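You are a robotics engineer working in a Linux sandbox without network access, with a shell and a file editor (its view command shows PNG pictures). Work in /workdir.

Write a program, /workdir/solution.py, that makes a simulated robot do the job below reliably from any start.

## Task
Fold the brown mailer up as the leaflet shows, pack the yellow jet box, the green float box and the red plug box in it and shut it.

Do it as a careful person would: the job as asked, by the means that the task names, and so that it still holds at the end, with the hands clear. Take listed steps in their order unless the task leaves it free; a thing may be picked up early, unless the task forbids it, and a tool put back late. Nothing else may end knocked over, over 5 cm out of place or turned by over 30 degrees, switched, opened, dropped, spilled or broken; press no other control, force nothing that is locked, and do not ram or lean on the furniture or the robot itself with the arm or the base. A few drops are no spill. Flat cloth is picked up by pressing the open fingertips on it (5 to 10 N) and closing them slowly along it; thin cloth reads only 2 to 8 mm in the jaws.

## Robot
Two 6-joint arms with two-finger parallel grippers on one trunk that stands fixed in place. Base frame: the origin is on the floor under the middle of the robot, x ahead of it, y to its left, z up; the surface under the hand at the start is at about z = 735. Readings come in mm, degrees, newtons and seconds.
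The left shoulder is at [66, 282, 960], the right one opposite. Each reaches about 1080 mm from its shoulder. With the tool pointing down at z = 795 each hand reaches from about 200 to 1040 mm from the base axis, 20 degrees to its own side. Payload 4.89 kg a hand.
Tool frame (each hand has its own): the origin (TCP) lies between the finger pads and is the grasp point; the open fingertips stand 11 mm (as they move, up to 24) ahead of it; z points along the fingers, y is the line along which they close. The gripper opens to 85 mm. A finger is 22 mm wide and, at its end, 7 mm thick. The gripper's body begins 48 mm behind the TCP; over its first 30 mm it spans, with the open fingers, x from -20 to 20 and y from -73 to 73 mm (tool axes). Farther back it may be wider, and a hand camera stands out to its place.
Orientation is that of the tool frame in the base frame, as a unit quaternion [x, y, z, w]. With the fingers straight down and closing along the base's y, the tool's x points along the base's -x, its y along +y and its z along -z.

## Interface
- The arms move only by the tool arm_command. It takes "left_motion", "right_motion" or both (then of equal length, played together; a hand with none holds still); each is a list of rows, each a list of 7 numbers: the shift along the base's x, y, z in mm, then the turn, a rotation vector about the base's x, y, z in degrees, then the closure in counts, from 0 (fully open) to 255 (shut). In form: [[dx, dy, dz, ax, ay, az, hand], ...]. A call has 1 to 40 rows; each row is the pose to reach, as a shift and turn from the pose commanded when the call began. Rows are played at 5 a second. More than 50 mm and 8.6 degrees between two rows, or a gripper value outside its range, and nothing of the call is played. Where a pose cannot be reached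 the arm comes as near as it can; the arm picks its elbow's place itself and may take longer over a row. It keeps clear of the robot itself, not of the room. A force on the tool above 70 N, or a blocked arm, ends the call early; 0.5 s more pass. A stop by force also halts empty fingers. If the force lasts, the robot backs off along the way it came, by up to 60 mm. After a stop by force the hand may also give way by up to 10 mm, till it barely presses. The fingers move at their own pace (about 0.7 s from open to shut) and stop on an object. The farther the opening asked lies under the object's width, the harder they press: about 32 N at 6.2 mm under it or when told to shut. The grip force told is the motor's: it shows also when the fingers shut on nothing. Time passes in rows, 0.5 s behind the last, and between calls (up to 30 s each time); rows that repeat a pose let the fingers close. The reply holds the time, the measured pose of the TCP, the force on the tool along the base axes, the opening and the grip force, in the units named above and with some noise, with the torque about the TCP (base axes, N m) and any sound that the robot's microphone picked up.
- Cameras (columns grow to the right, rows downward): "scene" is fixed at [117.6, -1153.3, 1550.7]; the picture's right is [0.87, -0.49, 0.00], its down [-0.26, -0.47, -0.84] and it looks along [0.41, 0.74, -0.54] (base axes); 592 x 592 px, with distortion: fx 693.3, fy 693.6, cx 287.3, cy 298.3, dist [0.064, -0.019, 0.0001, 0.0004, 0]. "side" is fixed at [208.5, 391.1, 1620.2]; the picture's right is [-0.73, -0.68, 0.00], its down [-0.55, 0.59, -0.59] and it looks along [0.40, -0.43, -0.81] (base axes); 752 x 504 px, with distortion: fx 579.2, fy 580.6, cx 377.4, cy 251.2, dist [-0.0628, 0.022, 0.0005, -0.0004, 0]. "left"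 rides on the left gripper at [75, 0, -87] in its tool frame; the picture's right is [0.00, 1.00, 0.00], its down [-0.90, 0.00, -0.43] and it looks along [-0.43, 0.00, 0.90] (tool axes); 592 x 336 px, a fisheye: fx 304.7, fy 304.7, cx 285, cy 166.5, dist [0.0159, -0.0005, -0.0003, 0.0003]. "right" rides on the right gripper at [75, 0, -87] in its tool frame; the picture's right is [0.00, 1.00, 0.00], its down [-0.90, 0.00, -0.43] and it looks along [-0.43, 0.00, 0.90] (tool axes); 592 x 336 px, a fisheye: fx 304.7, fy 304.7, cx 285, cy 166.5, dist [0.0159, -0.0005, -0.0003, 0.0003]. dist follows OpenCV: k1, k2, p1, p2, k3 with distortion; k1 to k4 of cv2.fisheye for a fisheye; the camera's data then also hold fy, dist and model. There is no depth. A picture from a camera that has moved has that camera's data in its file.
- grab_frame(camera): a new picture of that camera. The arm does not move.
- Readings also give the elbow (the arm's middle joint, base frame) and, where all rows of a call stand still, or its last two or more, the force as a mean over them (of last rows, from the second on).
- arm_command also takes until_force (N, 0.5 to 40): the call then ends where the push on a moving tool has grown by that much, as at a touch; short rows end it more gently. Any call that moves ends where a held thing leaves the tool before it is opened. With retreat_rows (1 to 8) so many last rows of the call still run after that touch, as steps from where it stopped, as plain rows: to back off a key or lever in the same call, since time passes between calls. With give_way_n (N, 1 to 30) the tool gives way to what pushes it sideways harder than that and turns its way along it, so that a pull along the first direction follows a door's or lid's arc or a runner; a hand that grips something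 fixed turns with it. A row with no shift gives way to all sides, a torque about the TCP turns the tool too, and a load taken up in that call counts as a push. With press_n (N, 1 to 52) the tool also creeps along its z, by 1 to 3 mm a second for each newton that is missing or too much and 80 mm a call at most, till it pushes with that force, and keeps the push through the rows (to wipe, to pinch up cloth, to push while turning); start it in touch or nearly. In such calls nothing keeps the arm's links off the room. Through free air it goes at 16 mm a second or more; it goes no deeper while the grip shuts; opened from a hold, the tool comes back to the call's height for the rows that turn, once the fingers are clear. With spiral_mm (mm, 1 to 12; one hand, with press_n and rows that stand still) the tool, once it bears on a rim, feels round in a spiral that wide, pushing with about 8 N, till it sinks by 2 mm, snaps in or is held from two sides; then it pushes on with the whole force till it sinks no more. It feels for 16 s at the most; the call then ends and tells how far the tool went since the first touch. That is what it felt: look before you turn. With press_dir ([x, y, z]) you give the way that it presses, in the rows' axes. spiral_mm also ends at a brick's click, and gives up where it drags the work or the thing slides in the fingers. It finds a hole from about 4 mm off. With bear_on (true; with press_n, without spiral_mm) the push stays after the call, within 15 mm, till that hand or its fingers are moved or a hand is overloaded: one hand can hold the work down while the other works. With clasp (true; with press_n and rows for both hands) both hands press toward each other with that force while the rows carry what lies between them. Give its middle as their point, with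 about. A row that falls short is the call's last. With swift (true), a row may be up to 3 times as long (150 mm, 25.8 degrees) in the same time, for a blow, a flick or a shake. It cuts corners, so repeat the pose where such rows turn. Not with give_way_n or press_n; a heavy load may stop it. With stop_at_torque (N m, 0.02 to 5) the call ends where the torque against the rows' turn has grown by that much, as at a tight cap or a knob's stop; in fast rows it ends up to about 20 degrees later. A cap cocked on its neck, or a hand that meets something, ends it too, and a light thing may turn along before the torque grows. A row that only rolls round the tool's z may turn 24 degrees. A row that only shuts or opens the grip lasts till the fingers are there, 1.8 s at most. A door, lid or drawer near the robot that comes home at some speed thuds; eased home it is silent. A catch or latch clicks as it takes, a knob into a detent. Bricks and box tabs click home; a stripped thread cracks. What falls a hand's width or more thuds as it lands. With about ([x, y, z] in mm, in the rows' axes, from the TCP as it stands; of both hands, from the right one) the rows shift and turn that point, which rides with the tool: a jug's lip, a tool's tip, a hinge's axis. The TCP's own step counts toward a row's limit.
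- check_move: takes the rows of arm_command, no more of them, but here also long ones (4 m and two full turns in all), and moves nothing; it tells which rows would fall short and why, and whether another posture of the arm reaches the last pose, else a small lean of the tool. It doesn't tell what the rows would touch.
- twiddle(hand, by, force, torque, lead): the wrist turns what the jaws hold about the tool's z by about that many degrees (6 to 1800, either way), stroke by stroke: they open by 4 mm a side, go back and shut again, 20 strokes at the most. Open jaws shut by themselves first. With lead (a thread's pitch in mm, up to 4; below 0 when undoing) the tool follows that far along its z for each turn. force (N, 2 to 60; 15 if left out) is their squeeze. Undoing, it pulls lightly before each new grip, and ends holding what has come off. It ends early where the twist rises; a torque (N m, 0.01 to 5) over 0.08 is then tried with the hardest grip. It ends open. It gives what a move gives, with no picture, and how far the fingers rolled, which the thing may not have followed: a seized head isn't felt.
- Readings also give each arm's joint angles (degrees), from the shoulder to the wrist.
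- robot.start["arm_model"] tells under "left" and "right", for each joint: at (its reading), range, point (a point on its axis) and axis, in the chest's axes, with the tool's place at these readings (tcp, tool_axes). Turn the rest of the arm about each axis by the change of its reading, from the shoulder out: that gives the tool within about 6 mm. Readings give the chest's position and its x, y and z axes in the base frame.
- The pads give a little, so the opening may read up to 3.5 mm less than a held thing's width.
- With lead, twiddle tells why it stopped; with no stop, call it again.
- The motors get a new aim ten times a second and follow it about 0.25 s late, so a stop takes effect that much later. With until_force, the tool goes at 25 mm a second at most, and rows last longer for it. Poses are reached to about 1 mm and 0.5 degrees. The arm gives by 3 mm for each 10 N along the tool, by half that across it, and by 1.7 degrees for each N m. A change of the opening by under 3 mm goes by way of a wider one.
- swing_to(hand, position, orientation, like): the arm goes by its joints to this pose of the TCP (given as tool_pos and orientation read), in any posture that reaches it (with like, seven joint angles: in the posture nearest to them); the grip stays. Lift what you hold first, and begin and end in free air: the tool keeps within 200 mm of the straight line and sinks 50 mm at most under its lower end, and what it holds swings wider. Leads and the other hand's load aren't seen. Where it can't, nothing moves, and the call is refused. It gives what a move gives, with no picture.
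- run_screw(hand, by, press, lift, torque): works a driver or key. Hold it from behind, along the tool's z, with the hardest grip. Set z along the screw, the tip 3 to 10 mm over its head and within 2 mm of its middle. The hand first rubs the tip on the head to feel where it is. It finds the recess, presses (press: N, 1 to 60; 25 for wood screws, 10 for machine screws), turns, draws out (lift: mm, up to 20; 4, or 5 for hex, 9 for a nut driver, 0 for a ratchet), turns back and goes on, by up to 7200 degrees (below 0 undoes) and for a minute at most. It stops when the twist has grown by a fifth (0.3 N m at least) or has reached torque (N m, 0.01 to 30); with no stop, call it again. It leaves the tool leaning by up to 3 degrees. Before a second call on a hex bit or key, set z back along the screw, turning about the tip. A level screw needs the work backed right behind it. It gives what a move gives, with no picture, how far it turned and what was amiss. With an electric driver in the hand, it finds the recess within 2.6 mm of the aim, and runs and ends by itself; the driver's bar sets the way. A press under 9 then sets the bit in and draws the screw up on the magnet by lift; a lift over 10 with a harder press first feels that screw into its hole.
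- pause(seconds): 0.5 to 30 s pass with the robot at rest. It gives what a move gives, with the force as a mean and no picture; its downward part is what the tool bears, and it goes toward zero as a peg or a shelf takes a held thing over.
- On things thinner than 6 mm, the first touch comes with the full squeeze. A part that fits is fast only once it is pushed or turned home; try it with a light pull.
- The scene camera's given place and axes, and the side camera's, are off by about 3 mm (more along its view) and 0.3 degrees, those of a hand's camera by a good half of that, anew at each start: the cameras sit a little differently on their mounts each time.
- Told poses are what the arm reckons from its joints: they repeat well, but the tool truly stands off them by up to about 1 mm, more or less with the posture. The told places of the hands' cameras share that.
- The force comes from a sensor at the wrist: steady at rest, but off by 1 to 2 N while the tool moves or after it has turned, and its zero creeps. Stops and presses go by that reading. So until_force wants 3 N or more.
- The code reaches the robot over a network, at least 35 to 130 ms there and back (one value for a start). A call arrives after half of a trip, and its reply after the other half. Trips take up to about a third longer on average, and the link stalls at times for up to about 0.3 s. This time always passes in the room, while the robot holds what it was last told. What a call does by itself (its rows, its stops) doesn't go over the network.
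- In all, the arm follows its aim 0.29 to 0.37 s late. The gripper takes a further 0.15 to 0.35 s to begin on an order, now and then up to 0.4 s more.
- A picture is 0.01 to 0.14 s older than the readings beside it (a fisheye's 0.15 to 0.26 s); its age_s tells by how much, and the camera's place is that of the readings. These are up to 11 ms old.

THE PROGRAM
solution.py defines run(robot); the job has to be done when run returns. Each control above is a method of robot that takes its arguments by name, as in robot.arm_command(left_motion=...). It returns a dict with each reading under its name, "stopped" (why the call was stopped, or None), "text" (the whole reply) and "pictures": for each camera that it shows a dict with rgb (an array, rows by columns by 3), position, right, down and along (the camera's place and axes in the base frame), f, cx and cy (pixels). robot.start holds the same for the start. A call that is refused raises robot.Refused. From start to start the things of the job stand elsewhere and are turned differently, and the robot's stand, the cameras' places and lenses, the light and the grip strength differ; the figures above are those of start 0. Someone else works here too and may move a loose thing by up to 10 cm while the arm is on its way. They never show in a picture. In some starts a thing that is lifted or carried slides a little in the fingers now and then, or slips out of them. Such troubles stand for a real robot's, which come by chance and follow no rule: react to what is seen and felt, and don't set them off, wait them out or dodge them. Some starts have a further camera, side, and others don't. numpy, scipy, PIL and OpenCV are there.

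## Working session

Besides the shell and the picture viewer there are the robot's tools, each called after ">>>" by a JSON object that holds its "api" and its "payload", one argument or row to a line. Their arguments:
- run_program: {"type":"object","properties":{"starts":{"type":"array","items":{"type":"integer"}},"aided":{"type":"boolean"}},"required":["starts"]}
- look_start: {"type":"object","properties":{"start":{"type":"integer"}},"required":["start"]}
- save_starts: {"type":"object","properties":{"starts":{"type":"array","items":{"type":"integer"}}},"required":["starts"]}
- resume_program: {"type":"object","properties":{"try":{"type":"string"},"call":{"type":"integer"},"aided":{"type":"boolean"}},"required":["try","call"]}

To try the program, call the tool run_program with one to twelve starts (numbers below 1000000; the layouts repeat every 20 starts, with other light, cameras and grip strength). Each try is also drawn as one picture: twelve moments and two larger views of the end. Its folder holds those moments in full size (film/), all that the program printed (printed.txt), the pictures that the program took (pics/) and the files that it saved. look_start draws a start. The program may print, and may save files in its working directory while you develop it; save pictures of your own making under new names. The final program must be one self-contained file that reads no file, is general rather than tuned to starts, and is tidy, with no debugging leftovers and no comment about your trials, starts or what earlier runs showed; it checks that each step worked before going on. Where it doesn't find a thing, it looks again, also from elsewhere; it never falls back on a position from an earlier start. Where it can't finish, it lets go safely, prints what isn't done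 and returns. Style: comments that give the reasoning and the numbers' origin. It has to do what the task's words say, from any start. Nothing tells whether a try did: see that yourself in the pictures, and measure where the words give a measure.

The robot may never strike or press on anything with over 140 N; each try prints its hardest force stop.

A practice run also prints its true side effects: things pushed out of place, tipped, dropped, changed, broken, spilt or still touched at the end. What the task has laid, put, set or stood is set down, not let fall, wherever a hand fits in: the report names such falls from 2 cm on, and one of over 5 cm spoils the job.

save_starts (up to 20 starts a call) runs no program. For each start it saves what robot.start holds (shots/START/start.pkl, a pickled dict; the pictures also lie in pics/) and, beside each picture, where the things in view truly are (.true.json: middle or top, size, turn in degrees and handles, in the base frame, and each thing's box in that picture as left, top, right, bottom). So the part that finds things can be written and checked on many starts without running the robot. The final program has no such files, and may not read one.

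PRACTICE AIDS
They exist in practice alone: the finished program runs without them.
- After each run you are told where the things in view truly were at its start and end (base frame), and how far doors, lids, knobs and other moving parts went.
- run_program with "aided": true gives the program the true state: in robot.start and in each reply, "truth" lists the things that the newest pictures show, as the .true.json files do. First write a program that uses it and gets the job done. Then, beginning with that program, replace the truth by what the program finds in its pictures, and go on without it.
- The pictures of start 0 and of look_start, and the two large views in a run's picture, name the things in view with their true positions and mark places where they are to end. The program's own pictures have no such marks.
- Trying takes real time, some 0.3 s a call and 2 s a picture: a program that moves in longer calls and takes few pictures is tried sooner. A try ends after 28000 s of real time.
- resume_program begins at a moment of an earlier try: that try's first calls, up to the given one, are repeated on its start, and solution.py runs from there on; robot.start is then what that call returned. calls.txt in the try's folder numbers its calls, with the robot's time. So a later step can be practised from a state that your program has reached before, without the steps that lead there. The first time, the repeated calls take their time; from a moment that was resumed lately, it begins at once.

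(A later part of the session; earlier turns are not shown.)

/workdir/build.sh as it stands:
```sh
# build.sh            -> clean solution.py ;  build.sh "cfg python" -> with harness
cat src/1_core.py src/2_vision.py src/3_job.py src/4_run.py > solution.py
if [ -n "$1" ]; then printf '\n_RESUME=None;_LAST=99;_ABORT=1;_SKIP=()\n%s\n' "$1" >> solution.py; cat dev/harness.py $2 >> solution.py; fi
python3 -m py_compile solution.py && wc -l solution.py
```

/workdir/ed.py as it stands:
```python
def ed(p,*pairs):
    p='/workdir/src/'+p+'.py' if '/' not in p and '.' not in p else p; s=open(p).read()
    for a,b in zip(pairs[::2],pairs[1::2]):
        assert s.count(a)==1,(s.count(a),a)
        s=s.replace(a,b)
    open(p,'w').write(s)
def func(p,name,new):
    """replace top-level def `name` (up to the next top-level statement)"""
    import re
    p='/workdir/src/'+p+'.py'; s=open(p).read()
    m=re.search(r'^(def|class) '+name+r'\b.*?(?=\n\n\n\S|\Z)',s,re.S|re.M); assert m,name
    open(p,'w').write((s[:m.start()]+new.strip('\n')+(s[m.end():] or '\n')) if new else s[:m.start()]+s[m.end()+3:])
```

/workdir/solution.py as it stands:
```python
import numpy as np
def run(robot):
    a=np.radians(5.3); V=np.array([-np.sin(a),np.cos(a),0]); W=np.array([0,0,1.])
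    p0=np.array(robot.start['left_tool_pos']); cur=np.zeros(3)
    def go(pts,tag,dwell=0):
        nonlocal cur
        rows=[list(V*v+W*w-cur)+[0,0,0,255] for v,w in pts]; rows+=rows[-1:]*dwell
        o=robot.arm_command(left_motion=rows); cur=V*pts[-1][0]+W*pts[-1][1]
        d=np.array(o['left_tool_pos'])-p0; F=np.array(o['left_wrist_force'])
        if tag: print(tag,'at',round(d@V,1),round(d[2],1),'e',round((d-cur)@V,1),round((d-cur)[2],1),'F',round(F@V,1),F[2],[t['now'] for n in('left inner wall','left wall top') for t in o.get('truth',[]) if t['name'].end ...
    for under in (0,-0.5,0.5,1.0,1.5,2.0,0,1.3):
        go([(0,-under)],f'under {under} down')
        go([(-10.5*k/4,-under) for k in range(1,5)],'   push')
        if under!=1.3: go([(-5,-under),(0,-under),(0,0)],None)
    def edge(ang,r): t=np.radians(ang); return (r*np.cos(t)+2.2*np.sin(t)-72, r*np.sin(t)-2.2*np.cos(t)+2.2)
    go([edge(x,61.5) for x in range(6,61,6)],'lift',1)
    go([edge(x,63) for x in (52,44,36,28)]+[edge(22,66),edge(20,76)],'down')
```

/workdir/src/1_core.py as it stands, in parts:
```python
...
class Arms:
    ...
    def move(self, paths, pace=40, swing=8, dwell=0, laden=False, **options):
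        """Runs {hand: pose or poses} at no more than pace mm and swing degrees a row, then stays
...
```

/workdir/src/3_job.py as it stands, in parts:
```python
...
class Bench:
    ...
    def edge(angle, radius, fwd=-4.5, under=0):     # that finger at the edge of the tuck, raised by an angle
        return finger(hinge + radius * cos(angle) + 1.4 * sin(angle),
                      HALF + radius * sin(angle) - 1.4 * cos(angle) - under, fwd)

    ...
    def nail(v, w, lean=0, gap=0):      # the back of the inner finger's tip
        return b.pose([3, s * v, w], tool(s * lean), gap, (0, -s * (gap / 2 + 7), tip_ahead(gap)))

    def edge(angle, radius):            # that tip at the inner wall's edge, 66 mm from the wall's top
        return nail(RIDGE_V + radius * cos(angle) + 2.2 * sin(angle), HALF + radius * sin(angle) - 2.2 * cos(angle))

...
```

>>> {"api": "resume_program", "payload": {
  "try": "062_start5016",
  "call": 160,
  "aided": true
}}

```text
start 5016: the program ran to its end; ended at 366 s after 25 calls; force stops 0; side effects: parts mailer front is still touched; picture: runs/066_start5016/film.png
truly, at the start (base frame, mm): brown mailer middle [649.0, 125.0, 736.0], turned -82.0 degrees; yellow jet box middle [675.0, 502.0, 743.0], turned 157.0 degrees; brown mailer inside top [653.0, 125.0, 738.0], turned -82.0 degrees; green float box middle [550.0, 420.0, 747.0], turned -153.0 degrees; red plug box middle [565.0, -117.0, 746.0], turned -165.0 degrees; brown mailer right wall top middle [670.0, -31.0, 736.0], turned to 0.0 degrees (shut 90.0, open 0.0); brown mailer right inner wall middle [675.0, -65.0, 736.0], turned to 0.0 degrees (shut 90.0, open 0.0); brown mailer right outer wall middle [665.0, 5.0, 736.0], turned to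 -0.0 degrees (shut 90.0, open 0.0); brown mailer right front ear middle [579.0, 6.0, 736.0], turned to -0.0 degrees (shut 90.0, open 0.0); brown mailer right back ear middle [748.0, 29.0, 736.0], turned to 0.0 degrees (shut 90.0, open 0.0); brown mailer front wall middle [564.0, 113.0, 736.0], turned to 0.0 degrees (shut 90.0, open 0.0); brown mailer back wall middle [735.0, 137.0, 736.0], turned to -0.0 degrees (shut 90.0, open 0.0); brown mailer right lid wing middle [833.0, 48.0, 736.0], turned to 0.0 degrees (shut 90.0, open 0.0); brown mailer left inner wall middle [623.0, 315.0, 736.0], turned to 0.0 degrees (shut 90.0, open 0.0); mailer leaflet middle [845.0, -286.0, 868.0], turned -88.0 degrees; brown mailer lid middle [819.0, 148.0, 736.0], turned to -0.0 degrees (shut 90.0, open 0.0)
truly, at the end (base frame, mm): brown mailer middle [570.0, 153.0, 737.0], turned -85.0 degrees; yellow jet box middle [675.0, 502.0, 743.0], turned 157.0 degrees; brown mailer inside top [574.0, 153.0, 738.0], turned -85.0 degrees; green float box middle [555.0, 525.0, 747.0], turned 180.0 degrees; red plug box middle [556.0, -225.0, 746.0], turned -180.0 degrees; brown mailer left inner wall middle [553.0, 342.0, 750.0], turned to 12.1 degrees (shut 90.0, open 0.0); brown mailer front wall middle [516.0, 148.0, 769.0], turned to 89.8 degrees (shut 90.0, open 0.0); brown mailer right wall top middle [578.0, 68.0, 801.0], turned to 92.9 degrees (shut 90.0, open 0.0); brown mailer right inner wall middle [578.0, 72.0, 769.0], turned to 86.4 degrees (shut 90.0, open 0.0); brown mailer right outer wall middle [578.0, 65.0, 769.0], turned to 89.6 degrees (shut 90.0, open 0.0); brown mailer left wall top middle [556.0, 309.0, 738.0], turned to 9.1 degrees (shut 90.0, open 0.0); brown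 mailer right back ear middle [611.0, 71.0, 770.0], turned to 89.4 degrees (shut 90.0, open 0.0); brown mailer left outer wall middle [559.0, 273.0, 737.0], turned to 0.7 degrees (shut 90.0, open 0.0); brown mailer back wall middle [627.0, 158.0, 769.0], turned to 84.9 degrees (shut 90.0, open 0.0); brown mailer right lid wing middle [643.0, 58.0, 854.0], turned to 0.1 degrees (shut 90.0, open 0.0); brown mailer lid middle [634.0, 159.0, 854.0], turned to 0.6 degrees (shut 90.0, open 0.0)
truly, parts that move: brown mailer right wall top turns from 90 (shut) to 0 (open) degrees: 0 at the start, 0 to 93 on the way, 92.9 at the end; brown mailer right inner wall turns from 90 (shut) to 0 (open) degrees: 0 at the start, 0 to 86.4 on the way, 86.4 at the end; brown mailer right outer wall turns from 90 (shut) to 0 (open) degrees: -0 at the start, -0 to 89.6 on the way, 89.6 at the end; brown mailer right front ear turns from 90 (shut) to 0 (open) degrees: -0 at the start, -0 to -0 on the way, -0 at the end; brown mailer right back ear turns from 90 (shut) to 0 (open) degrees: 0 at the start, 0 to 89.4 on the way, 89.4 at the end; brown mailer front wall turns from 90 (shut) to 0 (open) degrees: 0 at the start, 0 to 89.8 on the way, 89.8 at the end; brown mailer back wall turns from 90 (shut) to 0 (open) degrees: -0 at the start, -0 to 84.9 on the way, 84.9 at the end; brown mailer right lid wing turns from 90 (shut) to 0 (open) degrees: 0 at the start, 0 to 0.1 on the way, 0.1 at the end
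under 0 down at -0.1 -0.1 e -0.1 -0.1 F 0.8 -0.7 [0.7, -0.8]
   push at -9.5 1.5 e 1.0 1.5 F 3.2 3.7 [0.7, -0.7]
under -0.5 down at -0.5 -0.3 e -0.5 -0.8 F 0.3 0.3 [0.7, -0.7]
   push at -9.9 1.9 e 0.6 1.4 F 3.9 3.3 [0.6, -0.7]
under 0.5 down at -0.3 -0.6 e -0.3 -0.1 F 0.4 -0.4 [0.6, -0.7]
   push at -9.8 1.8 e 0.7 2.3 F 5.0 6.1 [0.6, -0.6]
under 1.0 down at 0.0 -0.8 e 0.0 0.2 F 0.9 -0.1 [0.6, -0.6]
   push at -8.4 -0.7 e 2.1 0.3 F 8.7 0.5 [0.4, -0.4]
under 1.5 down at -0.4 -0.8 e -0.4 0.7 F 0.4 2.3 [0.4, -0.4]
   push at -8.1 -0.9 e 2.4 0.6 F 9.0 0.8 [0.3, -0.4]
under 2.0 down at -0.0 -0.9 e -0.0 1.1 F 0.3 2.1 [0.3, -0.3]
   push at -8.1 -0.7 e 2.4 1.3 F 8.6 0.9 [0.3, -0.3]
under 0 down at -0.0 -0.8 e -0.0 -0.8 F 0.9 0.0 [0.3, -0.3]
   push at -8.3 0.0 e 2.2 0.0 F 7.2 -0.7 [0.3, 0.0]
under 1.3 down at 0.1 -1.1 e 0.1 0.2 F 1.0 0.9 [0.3, 0.1]
   push at -8.2 -0.7 e 2.3 0.6 F 9.2 1.5 [0.3, 0.1]
lift at -38.7 54.8 e 0.6 0.4 F 4.0 0.4 [31.7, 25.5]
down at 0.1 26.3 e -0.1 0.2 F -0.3 -0.4 [12.1, 9.1]
```

```bash
cd /workdir && python3 - <<'EOF'
from ed import ed
ed('3_job',
"""    def edge(angle, radius):            # that tip at the inner wall's edge, 66 mm from the wall's top
        return nail(RIDGE_V + radius * cos(angle) + 2.2 * sin(angle), HALF + radius * sin(angle) - 2.2 * cos(angle))
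""",
"""    def edge(angle, radius, under=0):   # that tip at the inner wall's edge, 66 mm from the wall's top
        return nail(RIDGE_V + radius * cos(angle) + 2.2 * sin(angle),
                    HALF + radius * sin(angle) - 2.2 * cos(angle) - under)
""",
"""    # Pushed by 5 mm, lifted and let down, the edge stays high enough for the finger to get under.
    b.move({hand: [nail(232, 40), nail(229, 8), edge(0, 72)]})
    b.move({hand: edge(0, pushed)}, pace=3)
""",
"""    b.move({hand: [nail(232, 40), nail(229, 8), edge(0, 72)]})
    # Here too the tip brushes the table, or it would ride up on the card.
    b.move({hand: [edge(0, radius, under=1.5 + b.attempt / 3) for radius in (72, 71, pushed)]}, pace=3)
    # Pushed by 5 mm, lifted and let down, the edge stays high enough for the finger to get under.
""")
EOF
tail -c 200 src/2_vision.py | cat -A | tail -3; head -3 src/3_job.py | cat -A
```

```text
 60, 1.5) for yaw in range(-90, 90, 5))$
    score, fill, *pose = max(best_at((x, y), yaw + more, 25, 0.6) for more in range(-4, 5))$
    return np.array(pose) if fill > 0.3 and score > 0.002 else None$
$
# ---------------------------------------------------------------- hands and eyes$
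$
```

```bash
cd /workdir && python3 - <<'EOF'
from ed import ed
ed('3_job',"for radius in (72, 71, pushed)]","for radius in (72, pushed)]")
EOF
echo >> src/2_vision.py; sh build.sh; diff bak/solution_062.py solution.py; cp solution.py bak/solution_067.py; cp -r src bak/src_067
```

```text
1303 solution.py
509a510
> 
1017,1018c1018,1020
<     def edge(angle, radius):            # that tip at the inner wall's edge, 66 mm from the wall's top
<         return nail(RIDGE_V + radius * cos(angle) + 2.2 * sin(angle), HALF + radius * sin(angle) - 2.2 * cos(angle))
---
>     def edge(angle, radius, under=0):   # that tip at the inner wall's edge, 66 mm from the wall's top
>         return nail(RIDGE_V + radius * cos(angle) + 2.2 * sin(angle),
>                     HALF + radius * sin(angle) - 2.2 * cos(angle) - under)
1030d1031
<     # Pushed by 5 mm, lifted and let down, the edge stays high enough for the finger to get under.
1032c1033,1035
<     b.move({hand: edge(0, pushed)}, pace=3)
---
>     # Here too the tip brushes the table, or it would ride up on the card.
>     b.move({hand: [edge(0, radius, under=1.5 + b.attempt / 3) for radius in (72, pushed)]}, pace=3)
>     # Pushed by 5 mm, lifted and let down, the edge stays high enough for the finger to get under.
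```

>>> {"api": "run_program", "payload": {
  "starts": [5016,5019,6000,6001,6003,6006,6010,6011,6012,6013,6015,6002]
}}

```text
start 5016: the program ran to its end; ended at 592 s after 291 calls; force stops 0; side effects: none; picture: runs/067_start5016/film.png
truly, at the start (base frame, mm): brown mailer middle [649.0, 125.0, 736.0], turned -82.0 degrees; yellow jet box middle [675.0, 502.0, 743.0], turned 157.0 degrees; brown mailer inside top [653.0, 125.0, 738.0], turned -82.0 degrees; green float box middle [550.0, 420.0, 747.0], turned -153.0 degrees; red plug box middle [565.0, -117.0, 746.0], turned -165.0 degrees; brown mailer right wall top middle [670.0, -31.0, 736.0], turned to 0.0 degrees (shut 90.0, open 0.0); brown mailer right inner wall middle [675.0, -65.0, 736.0], turned to 0.0 degrees (shut 90.0, open 0.0); brown mailer right outer wall middle [665.0, 5.0, 736.0], turned to -0.0 degrees (shut 90.0, open 0.0); brown mailer right front ear middle [579.0, 6.0, 736.0], turned to -0.0 degrees (shut 90.0, open 0.0); brown mailer right back ear middle [748.0, 29.0, 736.0], turned to 0.0 degrees (shut 90.0, open 0.0); brown mailer front wall middle [564.0, 113.0, 736.0], turned to 0.0 degrees (shut 90.0, open 0.0); brown mailer back wall middle [735.0, 137.0, 736.0], turned to -0.0 degrees (shut 90.0, open 0.0); brown mailer right lid wing middle [833.0, 48.0, 736.0], turned to 0.0 degrees (shut 90.0, open 0.0); brown mailer left inner wall middle [623.0, 315.0, 736.0], turned to 0.0 degrees (shut 90.0, open 0.0); mailer leaflet middle [845.0, -286.0, 868.0], turned -88.0 degrees; brown mailer lid middle [819.0, 148.0, 736.0], turned to -0.0 degrees (shut 90.0, open 0.0)
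truly, at the end (base frame, mm): brown mailer middle [570.0, 153.0, 736.0], turned -83.0 degrees; yellow jet box middle [570.0, 174.0, 746.0], turned -172.0 degrees; brown mailer inside top [574.0, 154.0, 738.0], turned -83.0 degrees; green float box middle [569.0, 184.0, 767.0], turned -172.0 degrees; red plug box middle [577.0, 123.0, 749.0], turned -173.0 degrees; brown mailer left wall top middle [560.0, 238.0, 801.0], turned to 92.7 degrees (shut 90.0, open 0.0); brown mailer right wall top middle [580.0, 69.0, 801.0], turned to 91.4 degrees (shut 90.0, open 0.0); brown mailer left outer wall middle [559.0, 241.0, 769.0], turned to 89.6 degrees (shut 90.0, open 0.0); brown mailer right outer wall middle [580.0, 65.0, 769.0], turned to 89.6 degrees (shut 90.0, open 0.0); brown mailer left lid wing middle [563.0, 229.0, 776.0], turned to 91.5 degrees (shut 90.0, open 0.0); brown mailer right lid wing middle [581.0, 78.0, 776.0], turned to 91.0 degrees (shut 90.0, open 0.0); brown mailer left front ear middle [530.0, 234.0, 768.0], turned to 89.5 degrees (shut 90.0, open 0.0); brown mailer left inner wall middle [560.0, 234.0, 769.0], turned to 86.6 degrees (shut 90.0, open 0.0); brown mailer right inner wall middle [579.0, 72.0, 769.0], turned to 87.9 degrees (shut 90.0, open 0.0); brown mailer right front ear middle [550.0, 65.0, 768.0], turned to 89.5 degrees (shut 90.0, open 0.0); brown mailer left back ear middle [590.0, 241.0, 768.0], turned to 89.5 degrees (shut 90.0, open 0.0)
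truly, parts that move: brown mailer right wall top turns from 90 (shut) to 0 (open) degrees: 0 at the start, -0.9 to 91.6 on the way, 91.4 at the end; brown mailer right inner wall turns from 90 (shut) to 0 (open) degrees: 0 at the start, 0 to 109.4 on the way, 87.9 at the end; brown mailer right outer wall turns from 90 (shut) to 0 (open) degrees: -0 at the start, -0 to 90.4 on the way, 89.6 at the end; brown mailer right front ear turns from 90 (shut) to 0 (open) degrees: -0 at the start, -65.6 to 162.4 on the way, 89.5 at the end; brown mailer right back ear turns from 90 (shut) to 0 (open) degrees: 0 at the start, -69.5 to 151.6 on the way, 89.5 at the end; brown mailer front wall turns from 90 (shut) to 0 (open) degrees: 0 at the start, 0 to 159.8 on the way, 89.9 at the end; brown mailer back wall turns from 90 (shut) to 0 (open) degrees: -0 at the start, -0 to 160.5 on the way, 90 at the end; brown mailer right lid wing turns from 90 (shut) to 0 (open) degrees: 0 at the start, 0 to 160.9 on the way, 91 at the end
The mailer is folded, packed and shut.

start 5019: the program ran to its end; ended at 606 s after 299 calls; force stops 0; side effects: none; picture: runs/067_start5019/film.png
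truly, at the start (base frame, mm): brown mailer middle [644.0, -53.0, 736.0], turned -87.0 degrees; yellow jet box middle [722.0, 230.0, 743.0], turned 161.0 degrees; brown mailer inside top [648.0, -53.0, 738.0], turned -87.0 degrees; green float box middle [859.0, 140.0, 747.0], turned 47.0 degrees; red plug box middle [689.0, -352.0, 746.0], turned 159.0 degrees; brown mailer left inner wall middle [634.0, 139.0, 736.0], turned to 0.0 degrees (shut 90.0, open 0.0); brown mailer right inner wall middle [654.0, -245.0, 736.0], turned to 0.0 degrees (shut 90.0, open 0.0); brown mailer left wall top middle [636.0, 103.0, 736.0], turned to 0.0 degrees (shut 90.0, open 0.0); brown mailer right wall top middle [652.0, -210.0, 736.0], turned to 0.0 degrees (shut 90.0, open 0.0); brown mailer right front ear middle [564.0, -166.0, 736.0], turned to -0.0 degrees (shut 90.0, open 0.0); brown mailer left outer wall middle [637.0, 68.0, 736.0], turned to -0.0 degrees (shut 90.0, open 0.0); brown mailer right outer wall middle [650.0, -174.0, 736.0], turned to -0.0 degrees (shut 90.0, open 0.0); brown mailer left back ear middle [723.0, 60.0, 736.0], turned to 0.0 degrees (shut 90.0, open 0.0); brown mailer left lid wing middle [810.0, 56.0, 736.0], turned to 0.0 degrees (shut 90.0, open 0.0); brown mailer left front ear middle [553.0, 51.0, 736.0], turned to -0.0 degrees (shut 90.0, open 0.0); brown mailer right back ear middle [734.0, -158.0, 736.0], turned to 0.0 degrees (shut 90.0, open 0.0)
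truly, at the end (base frame, mm): brown mailer middle [603.0, 80.0, 736.0], turned -84.0 degrees; yellow jet box middle [604.0, 101.0, 746.0], turned -173.0 degrees; brown mailer inside top [607.0, 81.0, 738.0], turned -84.0 degrees; green float box middle [603.0, 111.0, 767.0], turned 7.0 degrees; red plug box middle [607.0, 50.0, 749.0], turned -173.0 degrees; brown mailer left wall top middle [595.0, 165.0, 801.0], turned to 92.2 degrees (shut 90.0, open 0.0); brown mailer right wall top middle [612.0, -4.0, 802.0], turned to 87.6 degrees (shut 90.0, open 0.0); brown mailer left outer wall middle [594.0, 168.0, 769.0], turned to 89.6 degrees (shut 90.0, open 0.0); brown mailer left lid wing middle [597.0, 157.0, 775.0], turned to 91.0 degrees (shut 90.0, open 0.0); brown mailer right outer wall middle [612.0, -8.0, 769.0], turned to 89.6 degrees (shut 90.0, open 0.0); brown mailer left front ear middle [564.0, 162.0, 768.0], turned to 89.5 degrees (shut 90.0, open 0.0); brown mailer left inner wall middle [595.0, 161.0, 769.0], turned to 87.2 degrees (shut 90.0, open 0.0); brown mailer right lid wing middle [612.0, 4.0, 775.0], turned to 89.4 degrees (shut 90.0, open 0.0); brown mailer right inner wall middle [611.0, -1.0, 770.0], turned to 91.8 degrees (shut 90.0, open 0.0); brown mailer right front ear middle [581.0, -7.0, 768.0], turned to 89.5 degrees (shut 90.0, open 0.0); brown mailer left back ear middle [624.0, 168.0, 767.0], turned to 89.5 degrees (shut 90.0, open 0.0)
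truly, parts that move: brown mailer left inner wall turns from 90 (shut) to 0 (open) degrees: 0 at the start, 0 to 102 on the way, 87.2 at the end; brown mailer right inner wall turns from 90 (shut) to 0 (open) degrees: 0 at the start, 0 to 108.1 on the way, 91.8 at the end; brown mailer left wall top turns from 90 (shut) to 0 (open) degrees: 0 at the start, -0.9 to 93 on the way, 92.2 at the end; brown mailer right wall top turns from 90 (shut) to 0 (open) degrees: 0 at the start, -0.9 to 90.3 on the way, 87.6 at the end; brown mailer right front ear turns from 90 (shut) to 0 (open) degrees: -0 at the start, -70.6 to 159.9 on the way, 89.5 at the end; brown mailer left outer wall turns from 90 (shut) to 0 (open) degrees: -0 at the start, -0 to 90.4 on the way, 89.6 at the end; brown mailer right outer wall turns from 90 (shut) to 0 (open) degrees: -0 at the start, -0 to 90.4 on the way, 89.6 at the end; brown mailer left back ear turns from 90 (shut) to 0 (open) degrees: 0 at the start, -68.3 to 154.2 on the way, 89.5 at the end
The mailer is folded, packed and shut.

start 6000: the program ran to its end; ended at 628 s after 300 calls; force stops 0; side effects: none; picture: runs/067_start6000/film.png
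truly, at the start (base frame, mm): brown mailer middle [636.0, -62.0, 736.0], turned -79.0 degrees; yellow jet box middle [610.0, 318.0, 743.0], turned 139.0 degrees; brown mailer inside top [640.0, -62.0, 738.0], turned -79.0 degrees; green float box middle [765.0, 219.0, 747.0], turned -18.0 degrees; red plug box middle [721.0, -391.0, 746.0], turned 62.0 degrees; brown mailer left inner wall middle [601.0, 127.0, 736.0], turned to 0.0 degrees (shut 90.0, open 0.0); brown mailer left back ear middle [700.0, 60.0, 736.0], turned to 0.0 degrees (shut 90.0, open 0.0); brown mailer left wall top middle [607.0, 92.0, 736.0], turned to 0.0 degrees (shut 90.0, open 0.0); brown mailer left lid wing middle [786.0, 68.0, 736.0], turned to 0.0 degrees (shut 90.0, open 0.0); brown mailer left outer wall middle [614.0, 57.0, 736.0], turned to -0.0 degrees (shut 90.0, open 0.0); brown mailer right front ear middle [572.0, -185.0, 736.0], turned to -0.0 degrees (shut 90.0, open 0.0); brown mailer right outer wall middle [658.0, -181.0, 736.0], turned to -0.0 degrees (shut 90.0, open 0.0); brown mailer right wall top middle [664.0, -217.0, 736.0], turned to 0.0 degrees (shut 90.0, open 0.0); brown mailer front wall middle [551.0, -78.0, 736.0], turned to 0.0 degrees (shut 90.0, open 0.0); brown mailer right inner wall middle [671.0, -251.0, 736.0], turned to 0.0 degrees (shut 90.0, open 0.0); brown mailer left front ear middle [532.0, 29.0, 736.0], turned to -0.0 degrees (shut 90.0, open 0.0)
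truly, at the end (base frame, mm): brown mailer middle [605.0, 87.0, 736.0], turned -85.0 degrees; yellow jet box middle [607.0, 107.0, 746.0], turned -175.0 degrees; brown mailer inside top [609.0, 87.0, 738.0], turned -85.0 degrees; green float box middle [606.0, 116.0, 767.0], turned 5.0 degrees; red plug box middle [611.0, 57.0, 749.0], turned 5.0 degrees; brown mailer right wall top middle [613.0, 2.0, 801.0], turned to 92.3 degrees (shut 90.0, open 0.0); brown mailer left wall top middle [598.0, 171.0, 801.0], turned to 93.0 degrees (shut 90.0, open 0.0); brown mailer right outer wall middle [613.0, -2.0, 769.0], turned to 89.6 degrees (shut 90.0, open 0.0); brown mailer left outer wall middle [598.0, 175.0, 769.0], turned to 89.6 degrees (shut 90.0, open 0.0); brown mailer right lid wing middle [613.0, 10.0, 775.0], turned to 90.6 degrees (shut 90.0, open 0.0); brown mailer left lid wing middle [600.0, 163.0, 776.0], turned to 90.1 degrees (shut 90.0, open 0.0); brown mailer right front ear middle [582.0, -1.0, 768.0], turned to 89.5 degrees (shut 90.0, open 0.0); brown mailer right inner wall middle [613.0, 5.0, 769.0], turned to 87.1 degrees (shut 90.0, open 0.0); brown mailer left front ear middle [568.0, 169.0, 768.0], turned to 89.5 degrees (shut 90.0, open 0.0); brown mailer left inner wall middle [598.0, 168.0, 769.0], turned to 86.4 degrees (shut 90.0, open 0.0); brown mailer right back ear middle [642.0, 4.0, 767.0], turned to 89.5 degrees (shut 90.0, open 0.0)
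truly, parts that move: brown mailer left inner wall turns from 90 (shut) to 0 (open) degrees: 0 at the start, 0 to 109.5 on the way, 86.4 at the end; brown mailer left back ear turns from 90 (shut) to 0 (open) degrees: 0 at the start, -70.6 to 155.4 on the way, 89.5 at the end; brown mailer left wall top turns from 90 (shut) to 0 (open) degrees: 0 at the start, -0.9 to 97.1 on the way, 93 at the end; brown mailer left lid wing turns from 90 (shut) to 0 (open) degrees: 0 at the start, 0 to 159.3 on the way, 90.1 at the end; brown mailer left outer wall turns from 90 (shut) to 0 (open) degrees: -0 at the start, -0 to 90.4 on the way, 89.6 at the end; brown mailer right front ear turns from 90 (shut) to 0 (open) degrees: -0 at the start, -62.8 to 160.1 on the way, 89.5 at the end; brown mailer right outer wall turns from 90 (shut) to 0 (open) degrees: -0 at the start, -0 to 90.4 on the way, 89.6 at the end; brown mailer right wall top turns from 90 (shut) to 0 (open) degrees: 0 at the start, -0.8 to 93.1 on the way, 92.3 at the end
The mailer is folded, packed and shut.

start 6001: the program ran to its end; ended at 631 s after 304 calls; force stops 0; side effects: none; picture: runs/067_start6001/film.png
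truly, at the start (base frame, mm): brown mailer middle [734.0, 43.0, 736.0], turned -101.0 degrees; yellow jet box middle [776.0, 414.0, 743.0], turned 51.0 degrees; brown mailer inside top [738.0, 42.0, 738.0], turned -101.0 degrees; green float box middle [585.0, 206.0, 747.0], turned 27.0 degrees; red plug box middle [745.0, -287.0, 746.0], turned 130.0 degrees; brown mailer right inner wall middle [697.0, -146.0, 736.0], turned to 0.0 degrees (shut 90.0, open 0.0); brown mailer right wall top middle [704.0, -111.0, 736.0], turned to 0.0 degrees (shut 90.0, open 0.0); brown mailer right outer wall middle [711.0, -76.0, 736.0], turned to -0.0 degrees (shut 90.0, open 0.0); brown mailer right front ear middle [630.0, -47.0, 736.0], turned to -0.0 degrees (shut 90.0, open 0.0); brown mailer right back ear middle [797.0, -80.0, 736.0], turned to 0.0 degrees (shut 90.0, open 0.0); brown mailer left front ear middle [672.0, 166.0, 736.0], turned to -0.0 degrees (shut 90.0, open 0.0); brown mailer front wall middle [649.0, 60.0, 736.0], turned to 0.0 degrees (shut 90.0, open 0.0); brown mailer left inner wall middle [771.0, 231.0, 736.0], turned to 0.0 degrees (shut 90.0, open 0.0); brown mailer right lid wing middle [883.0, -89.0, 736.0], turned to 0.0 degrees (shut 90.0, open 0.0); brown mailer left wall top middle [764.0, 197.0, 736.0], turned to 0.0 degrees (shut 90.0, open 0.0); brown mailer left outer wall middle [757.0, 162.0, 736.0], turned to -0.0 degrees (shut 90.0, open 0.0)
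truly, at the end (base frame, mm): brown mailer middle [607.0, 102.0, 736.0], turned -91.0 degrees; yellow jet box middle [611.0, 121.0, 746.0], turned -1.0 degrees; brown mailer inside top [611.0, 102.0, 738.0], turned -91.0 degrees; green float box middle [611.0, 130.0, 767.0], turned -2.0 degrees; red plug box middle [611.0, 71.0, 749.0], turned 178.0 degrees; brown mailer left wall top middle [609.0, 187.0, 801.0], turned to 91.0 degrees (shut 90.0, open 0.0); brown mailer right wall top middle [606.0, 17.0, 801.0], turned to 91.4 degrees (shut 90.0, open 0.0); brown mailer left outer wall middle [609.0, 190.0, 769.0], turned to 89.6 degrees (shut 90.0, open 0.0); brown mailer left lid wing middle [610.0, 179.0, 775.0], turned to 90.3 degrees (shut 90.0, open 0.0); brown mailer right outer wall middle [606.0, 13.0, 769.0], turned to 89.6 degrees (shut 90.0, open 0.0); brown mailer left inner wall middle [609.0, 183.0, 769.0], turned to 88.4 degrees (shut 90.0, open 0.0); brown mailer left front ear middle [579.0, 188.0, 768.0], turned to 89.5 degrees (shut 90.0, open 0.0); brown mailer right lid wing middle [607.0, 25.0, 775.0], turned to 91.4 degrees (shut 90.0, open 0.0); brown mailer right front ear middle [575.0, 17.0, 768.0], turned to 89.5 degrees (shut 90.0, open 0.0); brown mailer right inner wall middle [606.0, 20.0, 769.0], turned to 88.0 degrees (shut 90.0, open 0.0); brown mailer left back ear middle [639.0, 186.0, 767.0], turned to 89.5 degrees (shut 90.0, open 0.0)
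truly, parts that move: brown mailer right inner wall turns from 90 (shut) to 0 (open) degrees: 0 at the start, 0 to 108.5 on the way, 88 at the end; brown mailer right wall top turns from 90 (shut) to 0 (open) degrees: 0 at the start, -0.9 to 92.3 on the way, 91.4 at the end; brown mailer right outer wall turns from 90 (shut) to 0 (open) degrees: -0 at the start, -0 to 90.4 on the way, 89.6 at the end; brown mailer right front ear turns from 90 (shut) to 0 (open) degrees: -0 at the start, -68.7 to 158.6 on the way, 89.5 at the end; brown mailer right back ear turns from 90 (shut) to 0 (open) degrees: 0 at the start, -72.4 to 155.3 on the way, 89.5 at the end; brown mailer left front ear turns from 90 (shut) to 0 (open) degrees: -0 at the start, -68.7 to 159.8 on the way, 89.5 at the end; brown mailer front wall turns from 90 (shut) to 0 (open) degrees: 0 at the start, 0 to 160.5 on the way, 89.2 at the end; brown mailer left inner wall turns from 90 (shut) to 0 (open) degrees: 0 at the start, 0 to 128.1 on the way, 88.4 at the end
The mailer is folded, packed and shut.

start 6003: the program ran to its end; ended at 614 s after 301 calls; force stops 1, the hardest at 70 N; side effects: none; picture: runs/067_start6003/film.png
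truly, at the start (base frame, mm): brown mailer middle [539.0, -72.0, 736.0], turned -78.0 degrees; yellow jet box middle [602.0, 192.0, 743.0], turned 32.0 degrees; brown mailer inside top [543.0, -71.0, 738.0], turned -78.0 degrees; green float box middle [760.0, 122.0, 747.0], turned 25.0 degrees; red plug box middle [495.0, -365.0, 746.0], turned -92.0 degrees; brown mailer right inner wall middle [579.0, -259.0, 736.0], turned to 0.0 degrees (shut 90.0, open 0.0); brown mailer right wall top middle [572.0, -225.0, 736.0], turned to 0.0 degrees (shut 90.0, open 0.0); brown mailer right outer wall middle [565.0, -190.0, 736.0], turned to -0.0 degrees (shut 90.0, open 0.0); brown mailer right back ear middle [645.0, -160.0, 736.0], turned to 0.0 degrees (shut 90.0, open 0.0); brown mailer right lid wing middle [728.0, -134.0, 736.0], turned to 0.0 degrees (shut 90.0, open 0.0); brown mailer right front ear middle [479.0, -196.0, 736.0], turned to -0.0 degrees (shut 90.0, open 0.0); mailer leaflet middle [806.0, -440.0, 868.0], turned -91.0 degrees; brown mailer left inner wall middle [499.0, 116.0, 736.0], turned to 0.0 degrees (shut 90.0, open 0.0); brown mailer left wall top middle [506.0, 82.0, 736.0], turned to 0.0 degrees (shut 90.0, open 0.0); brown mailer back wall middle [624.0, -53.0, 736.0], turned to -0.0 degrees (shut 90.0, open 0.0); brown mailer left outer wall middle [514.0, 47.0, 736.0], turned to -0.0 degrees (shut 90.0, open 0.0)
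truly, at the end (base frame, mm): brown mailer middle [534.0, -15.0, 736.0], turned -89.0 degrees; yellow jet box middle [536.0, 4.0, 746.0], turned 2.0 degrees; brown mailer inside top [538.0, -15.0, 738.0], turned -89.0 degrees; green float box middle [535.0, 12.0, 767.0], turned 2.0 degrees; red plug box middle [538.0, -47.0, 749.0], turned -179.0 degrees; brown mailer left wall top middle [532.0, 70.0, 801.0], turned to 93.6 degrees (shut 90.0, open 0.0); brown mailer right wall top middle [536.0, -100.0, 801.0], turned to 93.0 degrees (shut 90.0, open 0.0); brown mailer left outer wall middle [532.0, 73.0, 769.0], turned to 89.6 degrees (shut 90.0, open 0.0); brown mailer left lid wing middle [534.0, 61.0, 775.0], turned to 91.1 degrees (shut 90.0, open 0.0); brown mailer right outer wall middle [536.0, -104.0, 769.0], turned to 89.6 degrees (shut 90.0, open 0.0); brown mailer right lid wing middle [537.0, -92.0, 775.0], turned to 89.1 degrees (shut 90.0, open 0.0); brown mailer left inner wall middle [532.0, 66.0, 769.0], turned to 85.8 degrees (shut 90.0, open 0.0); brown mailer left front ear middle [501.0, 69.0, 768.0], turned to 89.5 degrees (shut 90.0, open 0.0); brown mailer right front ear middle [505.0, -101.0, 768.0], turned to 89.5 degrees (shut 90.0, open 0.0); brown mailer right inner wall middle [535.0, -96.0, 769.0], turned to 86.3 degrees (shut 90.0, open 0.0); brown mailer left back ear middle [561.0, 71.0, 767.0], turned to 89.5 degrees (shut 90.0, open 0.0)
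truly, parts that move: brown mailer right inner wall turns from 90 (shut) to 0 (open) degrees: 0 at the start, 0 to 103.3 on the way, 86.3 at the end; brown mailer right wall top turns from 90 (shut) to 0 (open) degrees: 0 at the start, -0.9 to 97.3 on the way, 93 at the end; brown mailer right outer wall turns from 90 (shut) to 0 (open) degrees: -0 at the start, -0 to 90.4 on the way, 89.6 at the end; brown mailer right back ear turns from 90 (shut) to 0 (open) degrees: 0 at the start, -71.9 to 152.4 on the way, 89.5 at the end; brown mailer right lid wing turns from 90 (shut) to 0 (open) degrees: 0 at the start, 0 to 157.7 on the way, 89.1 at the end; brown mailer right front ear turns from 90 (shut) to 0 (open) degrees: -0 at the start, -74.8 to 159.6 on the way, 89.5 at the end; brown mailer left inner wall turns from 90 (shut) to 0 (open) degrees: 0 at the start, 0 to 109.4 on the way, 85.8 at the end; brown mailer left wall top turns from 90 (shut) to 0 (open) degrees: 0 at the start, 0 to 98.8 on the way, 93.6 at the end
Could not lock the left side wall: stopped in row 6 (left hand): the force on the tool passed its limit at 70 N (the readings are from after the stop); the commanded pose is now the measured one
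The mailer is folded, packed and shut.

start 6006: the program ran to its end; ended at 594 s after 280 calls; force stops 0; side effects: none; picture: runs/067_start6006/film.png
truly, at the start (base frame, mm): brown mailer middle [528.0, -129.0, 736.0], turned -84.0 degrees; yellow jet box middle [597.0, 257.0, 743.0], turned -41.0 degrees; brown mailer inside top [532.0, -129.0, 738.0], turned -84.0 degrees; green float box middle [685.0, 161.0, 747.0], turned -88.0 degrees; red plug box middle [443.0, -527.0, 746.0], turned -32.0 degrees; brown mailer right inner wall middle [548.0, -320.0, 736.0], turned to 0.0 degrees (shut 90.0, open 0.0); brown mailer right wall top middle [544.0, -285.0, 736.0], turned to 0.0 degrees (shut 90.0, open 0.0); brown mailer right outer wall middle [541.0, -250.0, 736.0], turned to -0.0 degrees (shut 90.0, open 0.0); brown mailer right front ear middle [455.0, -246.0, 736.0], turned to -0.0 degrees (shut 90.0, open 0.0); brown mailer right back ear middle [624.0, -228.0, 736.0], turned to 0.0 degrees (shut 90.0, open 0.0); mailer leaflet middle [735.0, -465.0, 868.0], turned -85.0 degrees; brown mailer front wall middle [442.0, -138.0, 736.0], turned to 0.0 degrees (shut 90.0, open 0.0); brown mailer right lid wing middle [709.0, -211.0, 736.0], turned to 0.0 degrees (shut 90.0, open 0.0); brown mailer back wall middle [614.0, -120.0, 736.0], turned to -0.0 degrees (shut 90.0, open 0.0); brown mailer lid middle [698.0, -111.0, 736.0], turned to -0.0 degrees (shut 90.0, open 0.0); brown mailer left inner wall middle [508.0, 62.0, 736.0], turned to 0.0 degrees (shut 90.0, open 0.0)
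truly, at the end (base frame, mm): brown mailer middle [483.0, -32.0, 736.0], turned -91.0 degrees; yellow jet box middle [485.0, -13.0, 746.0], turned -2.0 degrees; brown mailer inside top [487.0, -32.0, 738.0], turned -91.0 degrees; green float box middle [485.0, -4.0, 767.0], turned -2.0 degrees; red plug box middle [485.0, -64.0, 749.0], turned -2.0 degrees; brown mailer left wall top middle [485.0, 53.0, 801.0], turned to 93.4 degrees (shut 90.0, open 0.0); brown mailer right wall top middle [481.0, -117.0, 801.0], turned to 92.6 degrees (shut 90.0, open 0.0); brown mailer left outer wall middle [485.0, 56.0, 769.0], turned to 89.6 degrees (shut 90.0, open 0.0); brown mailer left lid wing middle [488.0, 45.0, 775.0], turned to 90.3 degrees (shut 90.0, open 0.0); brown mailer right outer wall middle [481.0, -121.0, 769.0], turned to 89.6 degrees (shut 90.0, open 0.0); brown mailer left front ear middle [455.0, 54.0, 768.0], turned to 89.5 degrees (shut 90.0, open 0.0); brown mailer right lid wing middle [484.0, -109.0, 775.0], turned to 89.6 degrees (shut 90.0, open 0.0); brown mailer left inner wall middle [485.0, 49.0, 769.0], turned to 85.9 degrees (shut 90.0, open 0.0); brown mailer right front ear middle [451.0, -116.0, 768.0], turned to 89.5 degrees (shut 90.0, open 0.0); brown mailer right inner wall middle [481.0, -113.0, 769.0], turned to 86.7 degrees (shut 90.0, open 0.0); brown mailer left back ear middle [515.0, 52.0, 767.0], turned to 89.5 degrees (shut 90.0, open 0.0)
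truly, parts that move: brown mailer right inner wall turns from 90 (shut) to 0 (open) degrees: 0 at the start, 0 to 104.7 on the way, 86.7 at the end; brown mailer right wall top turns from 90 (shut) to 0 (open) degrees: 0 at the start, -1 to 92.9 on the way, 92.6 at the end; brown mailer right outer wall turns from 90 (shut) to 0 (open) degrees: -0 at the start, -0 to 90.4 on the way, 89.6 at the end; brown mailer right front ear turns from 90 (shut) to 0 (open) degrees: -0 at the start, -74.5 to 159.1 on the way, 89.5 at the end; brown mailer right back ear turns from 90 (shut) to 0 (open) degrees: 0 at the start, -72.2 to 153.5 on the way, 89.5 at the end; brown mailer front wall turns from 90 (shut) to 0 (open) degrees: 0 at the start, 0 to 161.9 on the way, 89.5 at the end; brown mailer right lid wing turns from 90 (shut) to 0 (open) degrees: 0 at the start, 0 to 158.4 on the way, 89.6 at the end; brown mailer back wall turns from 90 (shut) to 0 (open) degrees: -0 at the start, -0 to 161.2 on the way, 90.2 at the end
The mailer is folded, packed and shut.

start 6010: the program ran to its end; ended at 618 s after 318 calls; force stops 0; side effects: none; picture: runs/067_start6010/film.png
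truly, at the start (base frame, mm): brown mailer middle [555.0, -82.0, 736.0], turned -70.0 degrees; yellow jet box middle [544.0, 219.0, 743.0], turned 162.0 degrees; brown mailer inside top [559.0, -80.0, 738.0], turned -70.0 degrees; green float box middle [644.0, 203.0, 747.0], turned 26.0 degrees; red plug box middle [492.0, -337.0, 746.0], turned 139.0 degrees; brown mailer left inner wall middle [490.0, 99.0, 736.0], turned to 0.0 degrees (shut 90.0, open 0.0); brown mailer left wall top middle [502.0, 66.0, 736.0], turned to 0.0 degrees (shut 90.0, open 0.0); brown mailer left back ear middle [598.0, 49.0, 736.0], turned to 0.0 degrees (shut 90.0, open 0.0); brown mailer left outer wall middle [514.0, 32.0, 736.0], turned to -0.0 degrees (shut 90.0, open 0.0); mailer leaflet middle [836.0, -441.0, 868.0], turned -87.0 degrees; brown mailer left lid wing middle [682.0, 71.0, 736.0], turned to 0.0 degrees (shut 90.0, open 0.0); brown mailer left front ear middle [438.0, -8.0, 736.0], turned to -0.0 degrees (shut 90.0, open 0.0); brown mailer right inner wall middle [620.0, -262.0, 736.0], turned to 0.0 degrees (shut 90.0, open 0.0); brown mailer back wall middle [637.0, -52.0, 736.0], turned to -0.0 degrees (shut 90.0, open 0.0); brown mailer right wall top middle [608.0, -229.0, 736.0], turned to 0.0 degrees (shut 90.0, open 0.0); brown mailer lid middle [717.0, -24.0, 736.0], turned to -0.0 degrees (shut 90.0, open 0.0)
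truly, at the end (base frame, mm): brown mailer middle [523.0, -5.0, 736.0], turned -88.0 degrees; yellow jet box middle [524.0, 16.0, 746.0], turned -177.0 degrees; brown mailer inside top [527.0, -5.0, 738.0], turned -88.0 degrees; green float box middle [524.0, 25.0, 767.0], turned 3.0 degrees; red plug box middle [526.0, -35.0, 749.0], turned -177.0 degrees; brown mailer right wall top middle [527.0, -90.0, 801.0], turned to 92.5 degrees (shut 90.0, open 0.0); brown mailer left wall top middle [520.0, 80.0, 801.0], turned to 92.4 degrees (shut 90.0, open 0.0); brown mailer right outer wall middle [527.0, -94.0, 769.0], turned to 89.6 degrees (shut 90.0, open 0.0); brown mailer left outer wall middle [520.0, 83.0, 769.0], turned to 89.6 degrees (shut 90.0, open 0.0); brown mailer right lid wing middle [529.0, -82.0, 775.0], turned to 90.2 degrees (shut 90.0, open 0.0); brown mailer left lid wing middle [522.0, 72.0, 775.0], turned to 89.8 degrees (shut 90.0, open 0.0); brown mailer right front ear middle [497.0, -91.0, 768.0], turned to 89.5 degrees (shut 90.0, open 0.0); brown mailer right inner wall middle [527.0, -86.0, 769.0], turned to 86.8 degrees (shut 90.0, open 0.0); brown mailer left inner wall middle [520.0, 76.0, 769.0], turned to 86.9 degrees (shut 90.0, open 0.0); brown mailer left front ear middle [490.0, 79.0, 768.0], turned to 89.5 degrees (shut 90.0, open 0.0); brown mailer right back ear middle [557.0, -89.0, 767.0], turned to 89.5 degrees (shut 90.0, open 0.0)
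truly, parts that move: brown mailer left inner wall turns from 90 (shut) to 0 (open) degrees: 0 at the start, 0 to 109.6 on the way, 86.9 at the end; brown mailer left wall top turns from 90 (shut) to 0 (open) degrees: 0 at the start, 0 to 93.9 on the way, 92.4 at the end; brown mailer left back ear turns from 90 (shut) to 0 (open) degrees: 0 at the start, -71 to 156.1 on the way, 89.5 at the end; brown mailer left outer wall turns from 90 (shut) to 0 (open) degrees: -0 at the start, -0 to 90.4 on the way, 89.6 at the end; brown mailer left lid wing turns from 90 (shut) to 0 (open) degrees: 0 at the start, 0 to 158.9 on the way, 89.8 at the end; brown mailer left front ear turns from 90 (shut) to 0 (open) degrees: -0 at the start, -73.4 to 157.9 on the way, 89.5 at the end; brown mailer right inner wall turns from 90 (shut) to 0 (open) degrees: 0 at the start, 0 to 109.8 on the way, 86.8 at the end; brown mailer back wall turns from 90 (shut) to 0 (open) degrees: -0 at the start, -0 to 161 on the way, 90.6 at the end
The mailer is folded, packed and shut.

start 6011: the program ran to its end; ended at 749 s after 387 calls; force stops 0; side effects: none; picture: runs/067_start6011/film.png
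truly, at the start (base frame, mm): brown mailer middle [597.0, 108.0, 736.0], turned -62.0 degrees; yellow jet box middle [618.0, 336.0, 743.0], turned -170.0 degrees; brown mailer inside top [601.0, 110.0, 738.0], turned -62.0 degrees; green float box middle [745.0, 469.0, 747.0], turned 38.0 degrees; red plug box middle [660.0, -151.0, 746.0], turned -10.0 degrees; brown mailer right front ear middle [573.0, -28.0, 736.0], turned to -0.0 degrees (shut 90.0, open 0.0); brown mailer left inner wall middle [507.0, 278.0, 736.0], turned to 0.0 degrees (shut 90.0, open 0.0); brown mailer right wall top middle [671.0, -30.0, 736.0], turned to 0.0 degrees (shut 90.0, open 0.0); brown mailer right outer wall middle [654.0, 1.0, 736.0], turned to -0.0 degrees (shut 90.0, open 0.0); brown mailer right inner wall middle [687.0, -61.0, 736.0], turned to 0.0 degrees (shut 90.0, open 0.0); brown mailer front wall middle [521.0, 68.0, 736.0], turned to 0.0 degrees (shut 90.0, open 0.0); brown mailer left wall top middle [523.0, 247.0, 736.0], turned to 0.0 degrees (shut 90.0, open 0.0); brown mailer left outer wall middle [540.0, 215.0, 736.0], turned to -0.0 degrees (shut 90.0, open 0.0); brown mailer left back ear middle [621.0, 244.0, 736.0], turned to 0.0 degrees (shut 90.0, open 0.0); brown mailer right back ear middle [723.0, 52.0, 736.0], turned to 0.0 degrees (shut 90.0, open 0.0); brown mailer left lid wing middle [701.0, 278.0, 736.0], turned to 0.0 degrees (shut 90.0, open 0.0)
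truly, at the end (base frame, mm): brown mailer middle [562.0, 136.0, 736.0], turned -88.0 degrees; yellow jet box middle [567.0, 114.0, 746.0], turned -179.0 degrees; brown mailer inside top [566.0, 136.0, 738.0], turned -88.0 degrees; green float box middle [568.0, 105.0, 767.0], turned 2.0 degrees; red plug box middle [566.0, 167.0, 749.0], turned 2.0 degrees; brown mailer left wall top middle [559.0, 221.0, 801.0], turned to 93.3 degrees (shut 90.0, open 0.0); brown mailer right wall top middle [566.0, 51.0, 801.0], turned to 92.6 degrees (shut 90.0, open 0.0); brown mailer left outer wall middle [559.0, 225.0, 769.0], turned to 89.6 degrees (shut 90.0, open 0.0); brown mailer left lid wing middle [562.0, 213.0, 775.0], turned to 90.8 degrees (shut 90.0, open 0.0); brown mailer right outer wall middle [566.0, 48.0, 769.0], turned to 89.6 degrees (shut 90.0, open 0.0); brown mailer left front ear middle [529.0, 220.0, 768.0], turned to 89.5 degrees (shut 90.0, open 0.0); brown mailer left inner wall middle [559.0, 217.0, 769.0], turned to 86.1 degrees (shut 90.0, open 0.0); brown mailer right lid wing middle [568.0, 60.0, 775.0], turned to 90.9 degrees (shut 90.0, open 0.0); brown mailer right front ear middle [536.0, 50.0, 768.0], turned to 89.5 degrees (shut 90.0, open 0.0); brown mailer right inner wall middle [566.0, 55.0, 769.0], turned to 86.7 degrees (shut 90.0, open 0.0); brown mailer left back ear middle [589.0, 222.0, 768.0], turned to 89.5 degrees (shut 90.0, open 0.0)
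truly, parts that move: brown mailer right front ear turns from 90 (shut) to 0 (open) degrees: -0 at the start, -70.1 to 158.8 on the way, 89.5 at the end; brown mailer left inner wall turns from 90 (shut) to 0 (open) degrees: 0 at the start, 0 to 136.4 on the way, 86.1 at the end; brown mailer right wall top turns from 90 (shut) to 0 (open) degrees: 0 at the start, -0.8 to 93 on the way, 92.6 at the end; brown mailer right outer wall turns from 90 (shut) to 0 (open) degrees: -0 at the start, -0 to 90.4 on the way, 89.6 at the end; brown mailer right inner wall turns from 90 (shut) to 0 (open) degrees: 0 at the start, 0 to 131.2 on the way, 86.7 at the end; brown mailer front wall turns from 90 (shut) to 0 (open) degrees: 0 at the start, 0 to 160.8 on the way, 89.9 at the end; brown mailer left wall top turns from 90 (shut) to 0 (open) degrees: 0 at the start, -0.9 to 94.6 on the way, 93.3 at the end; brown mailer left outer wall turns from 90 (shut) to 0 (open) degrees: -0 at the start, -0 to 90.4 on the way, 89.6 at the end
Could not lay the blank ready: a move kept being cut short
The mailer is folded, packed and shut.

start 6012: the program ran to its end; ended at 597 s after 291 calls; force stops 0; side effects: none; picture: runs/067_start6012/film.png
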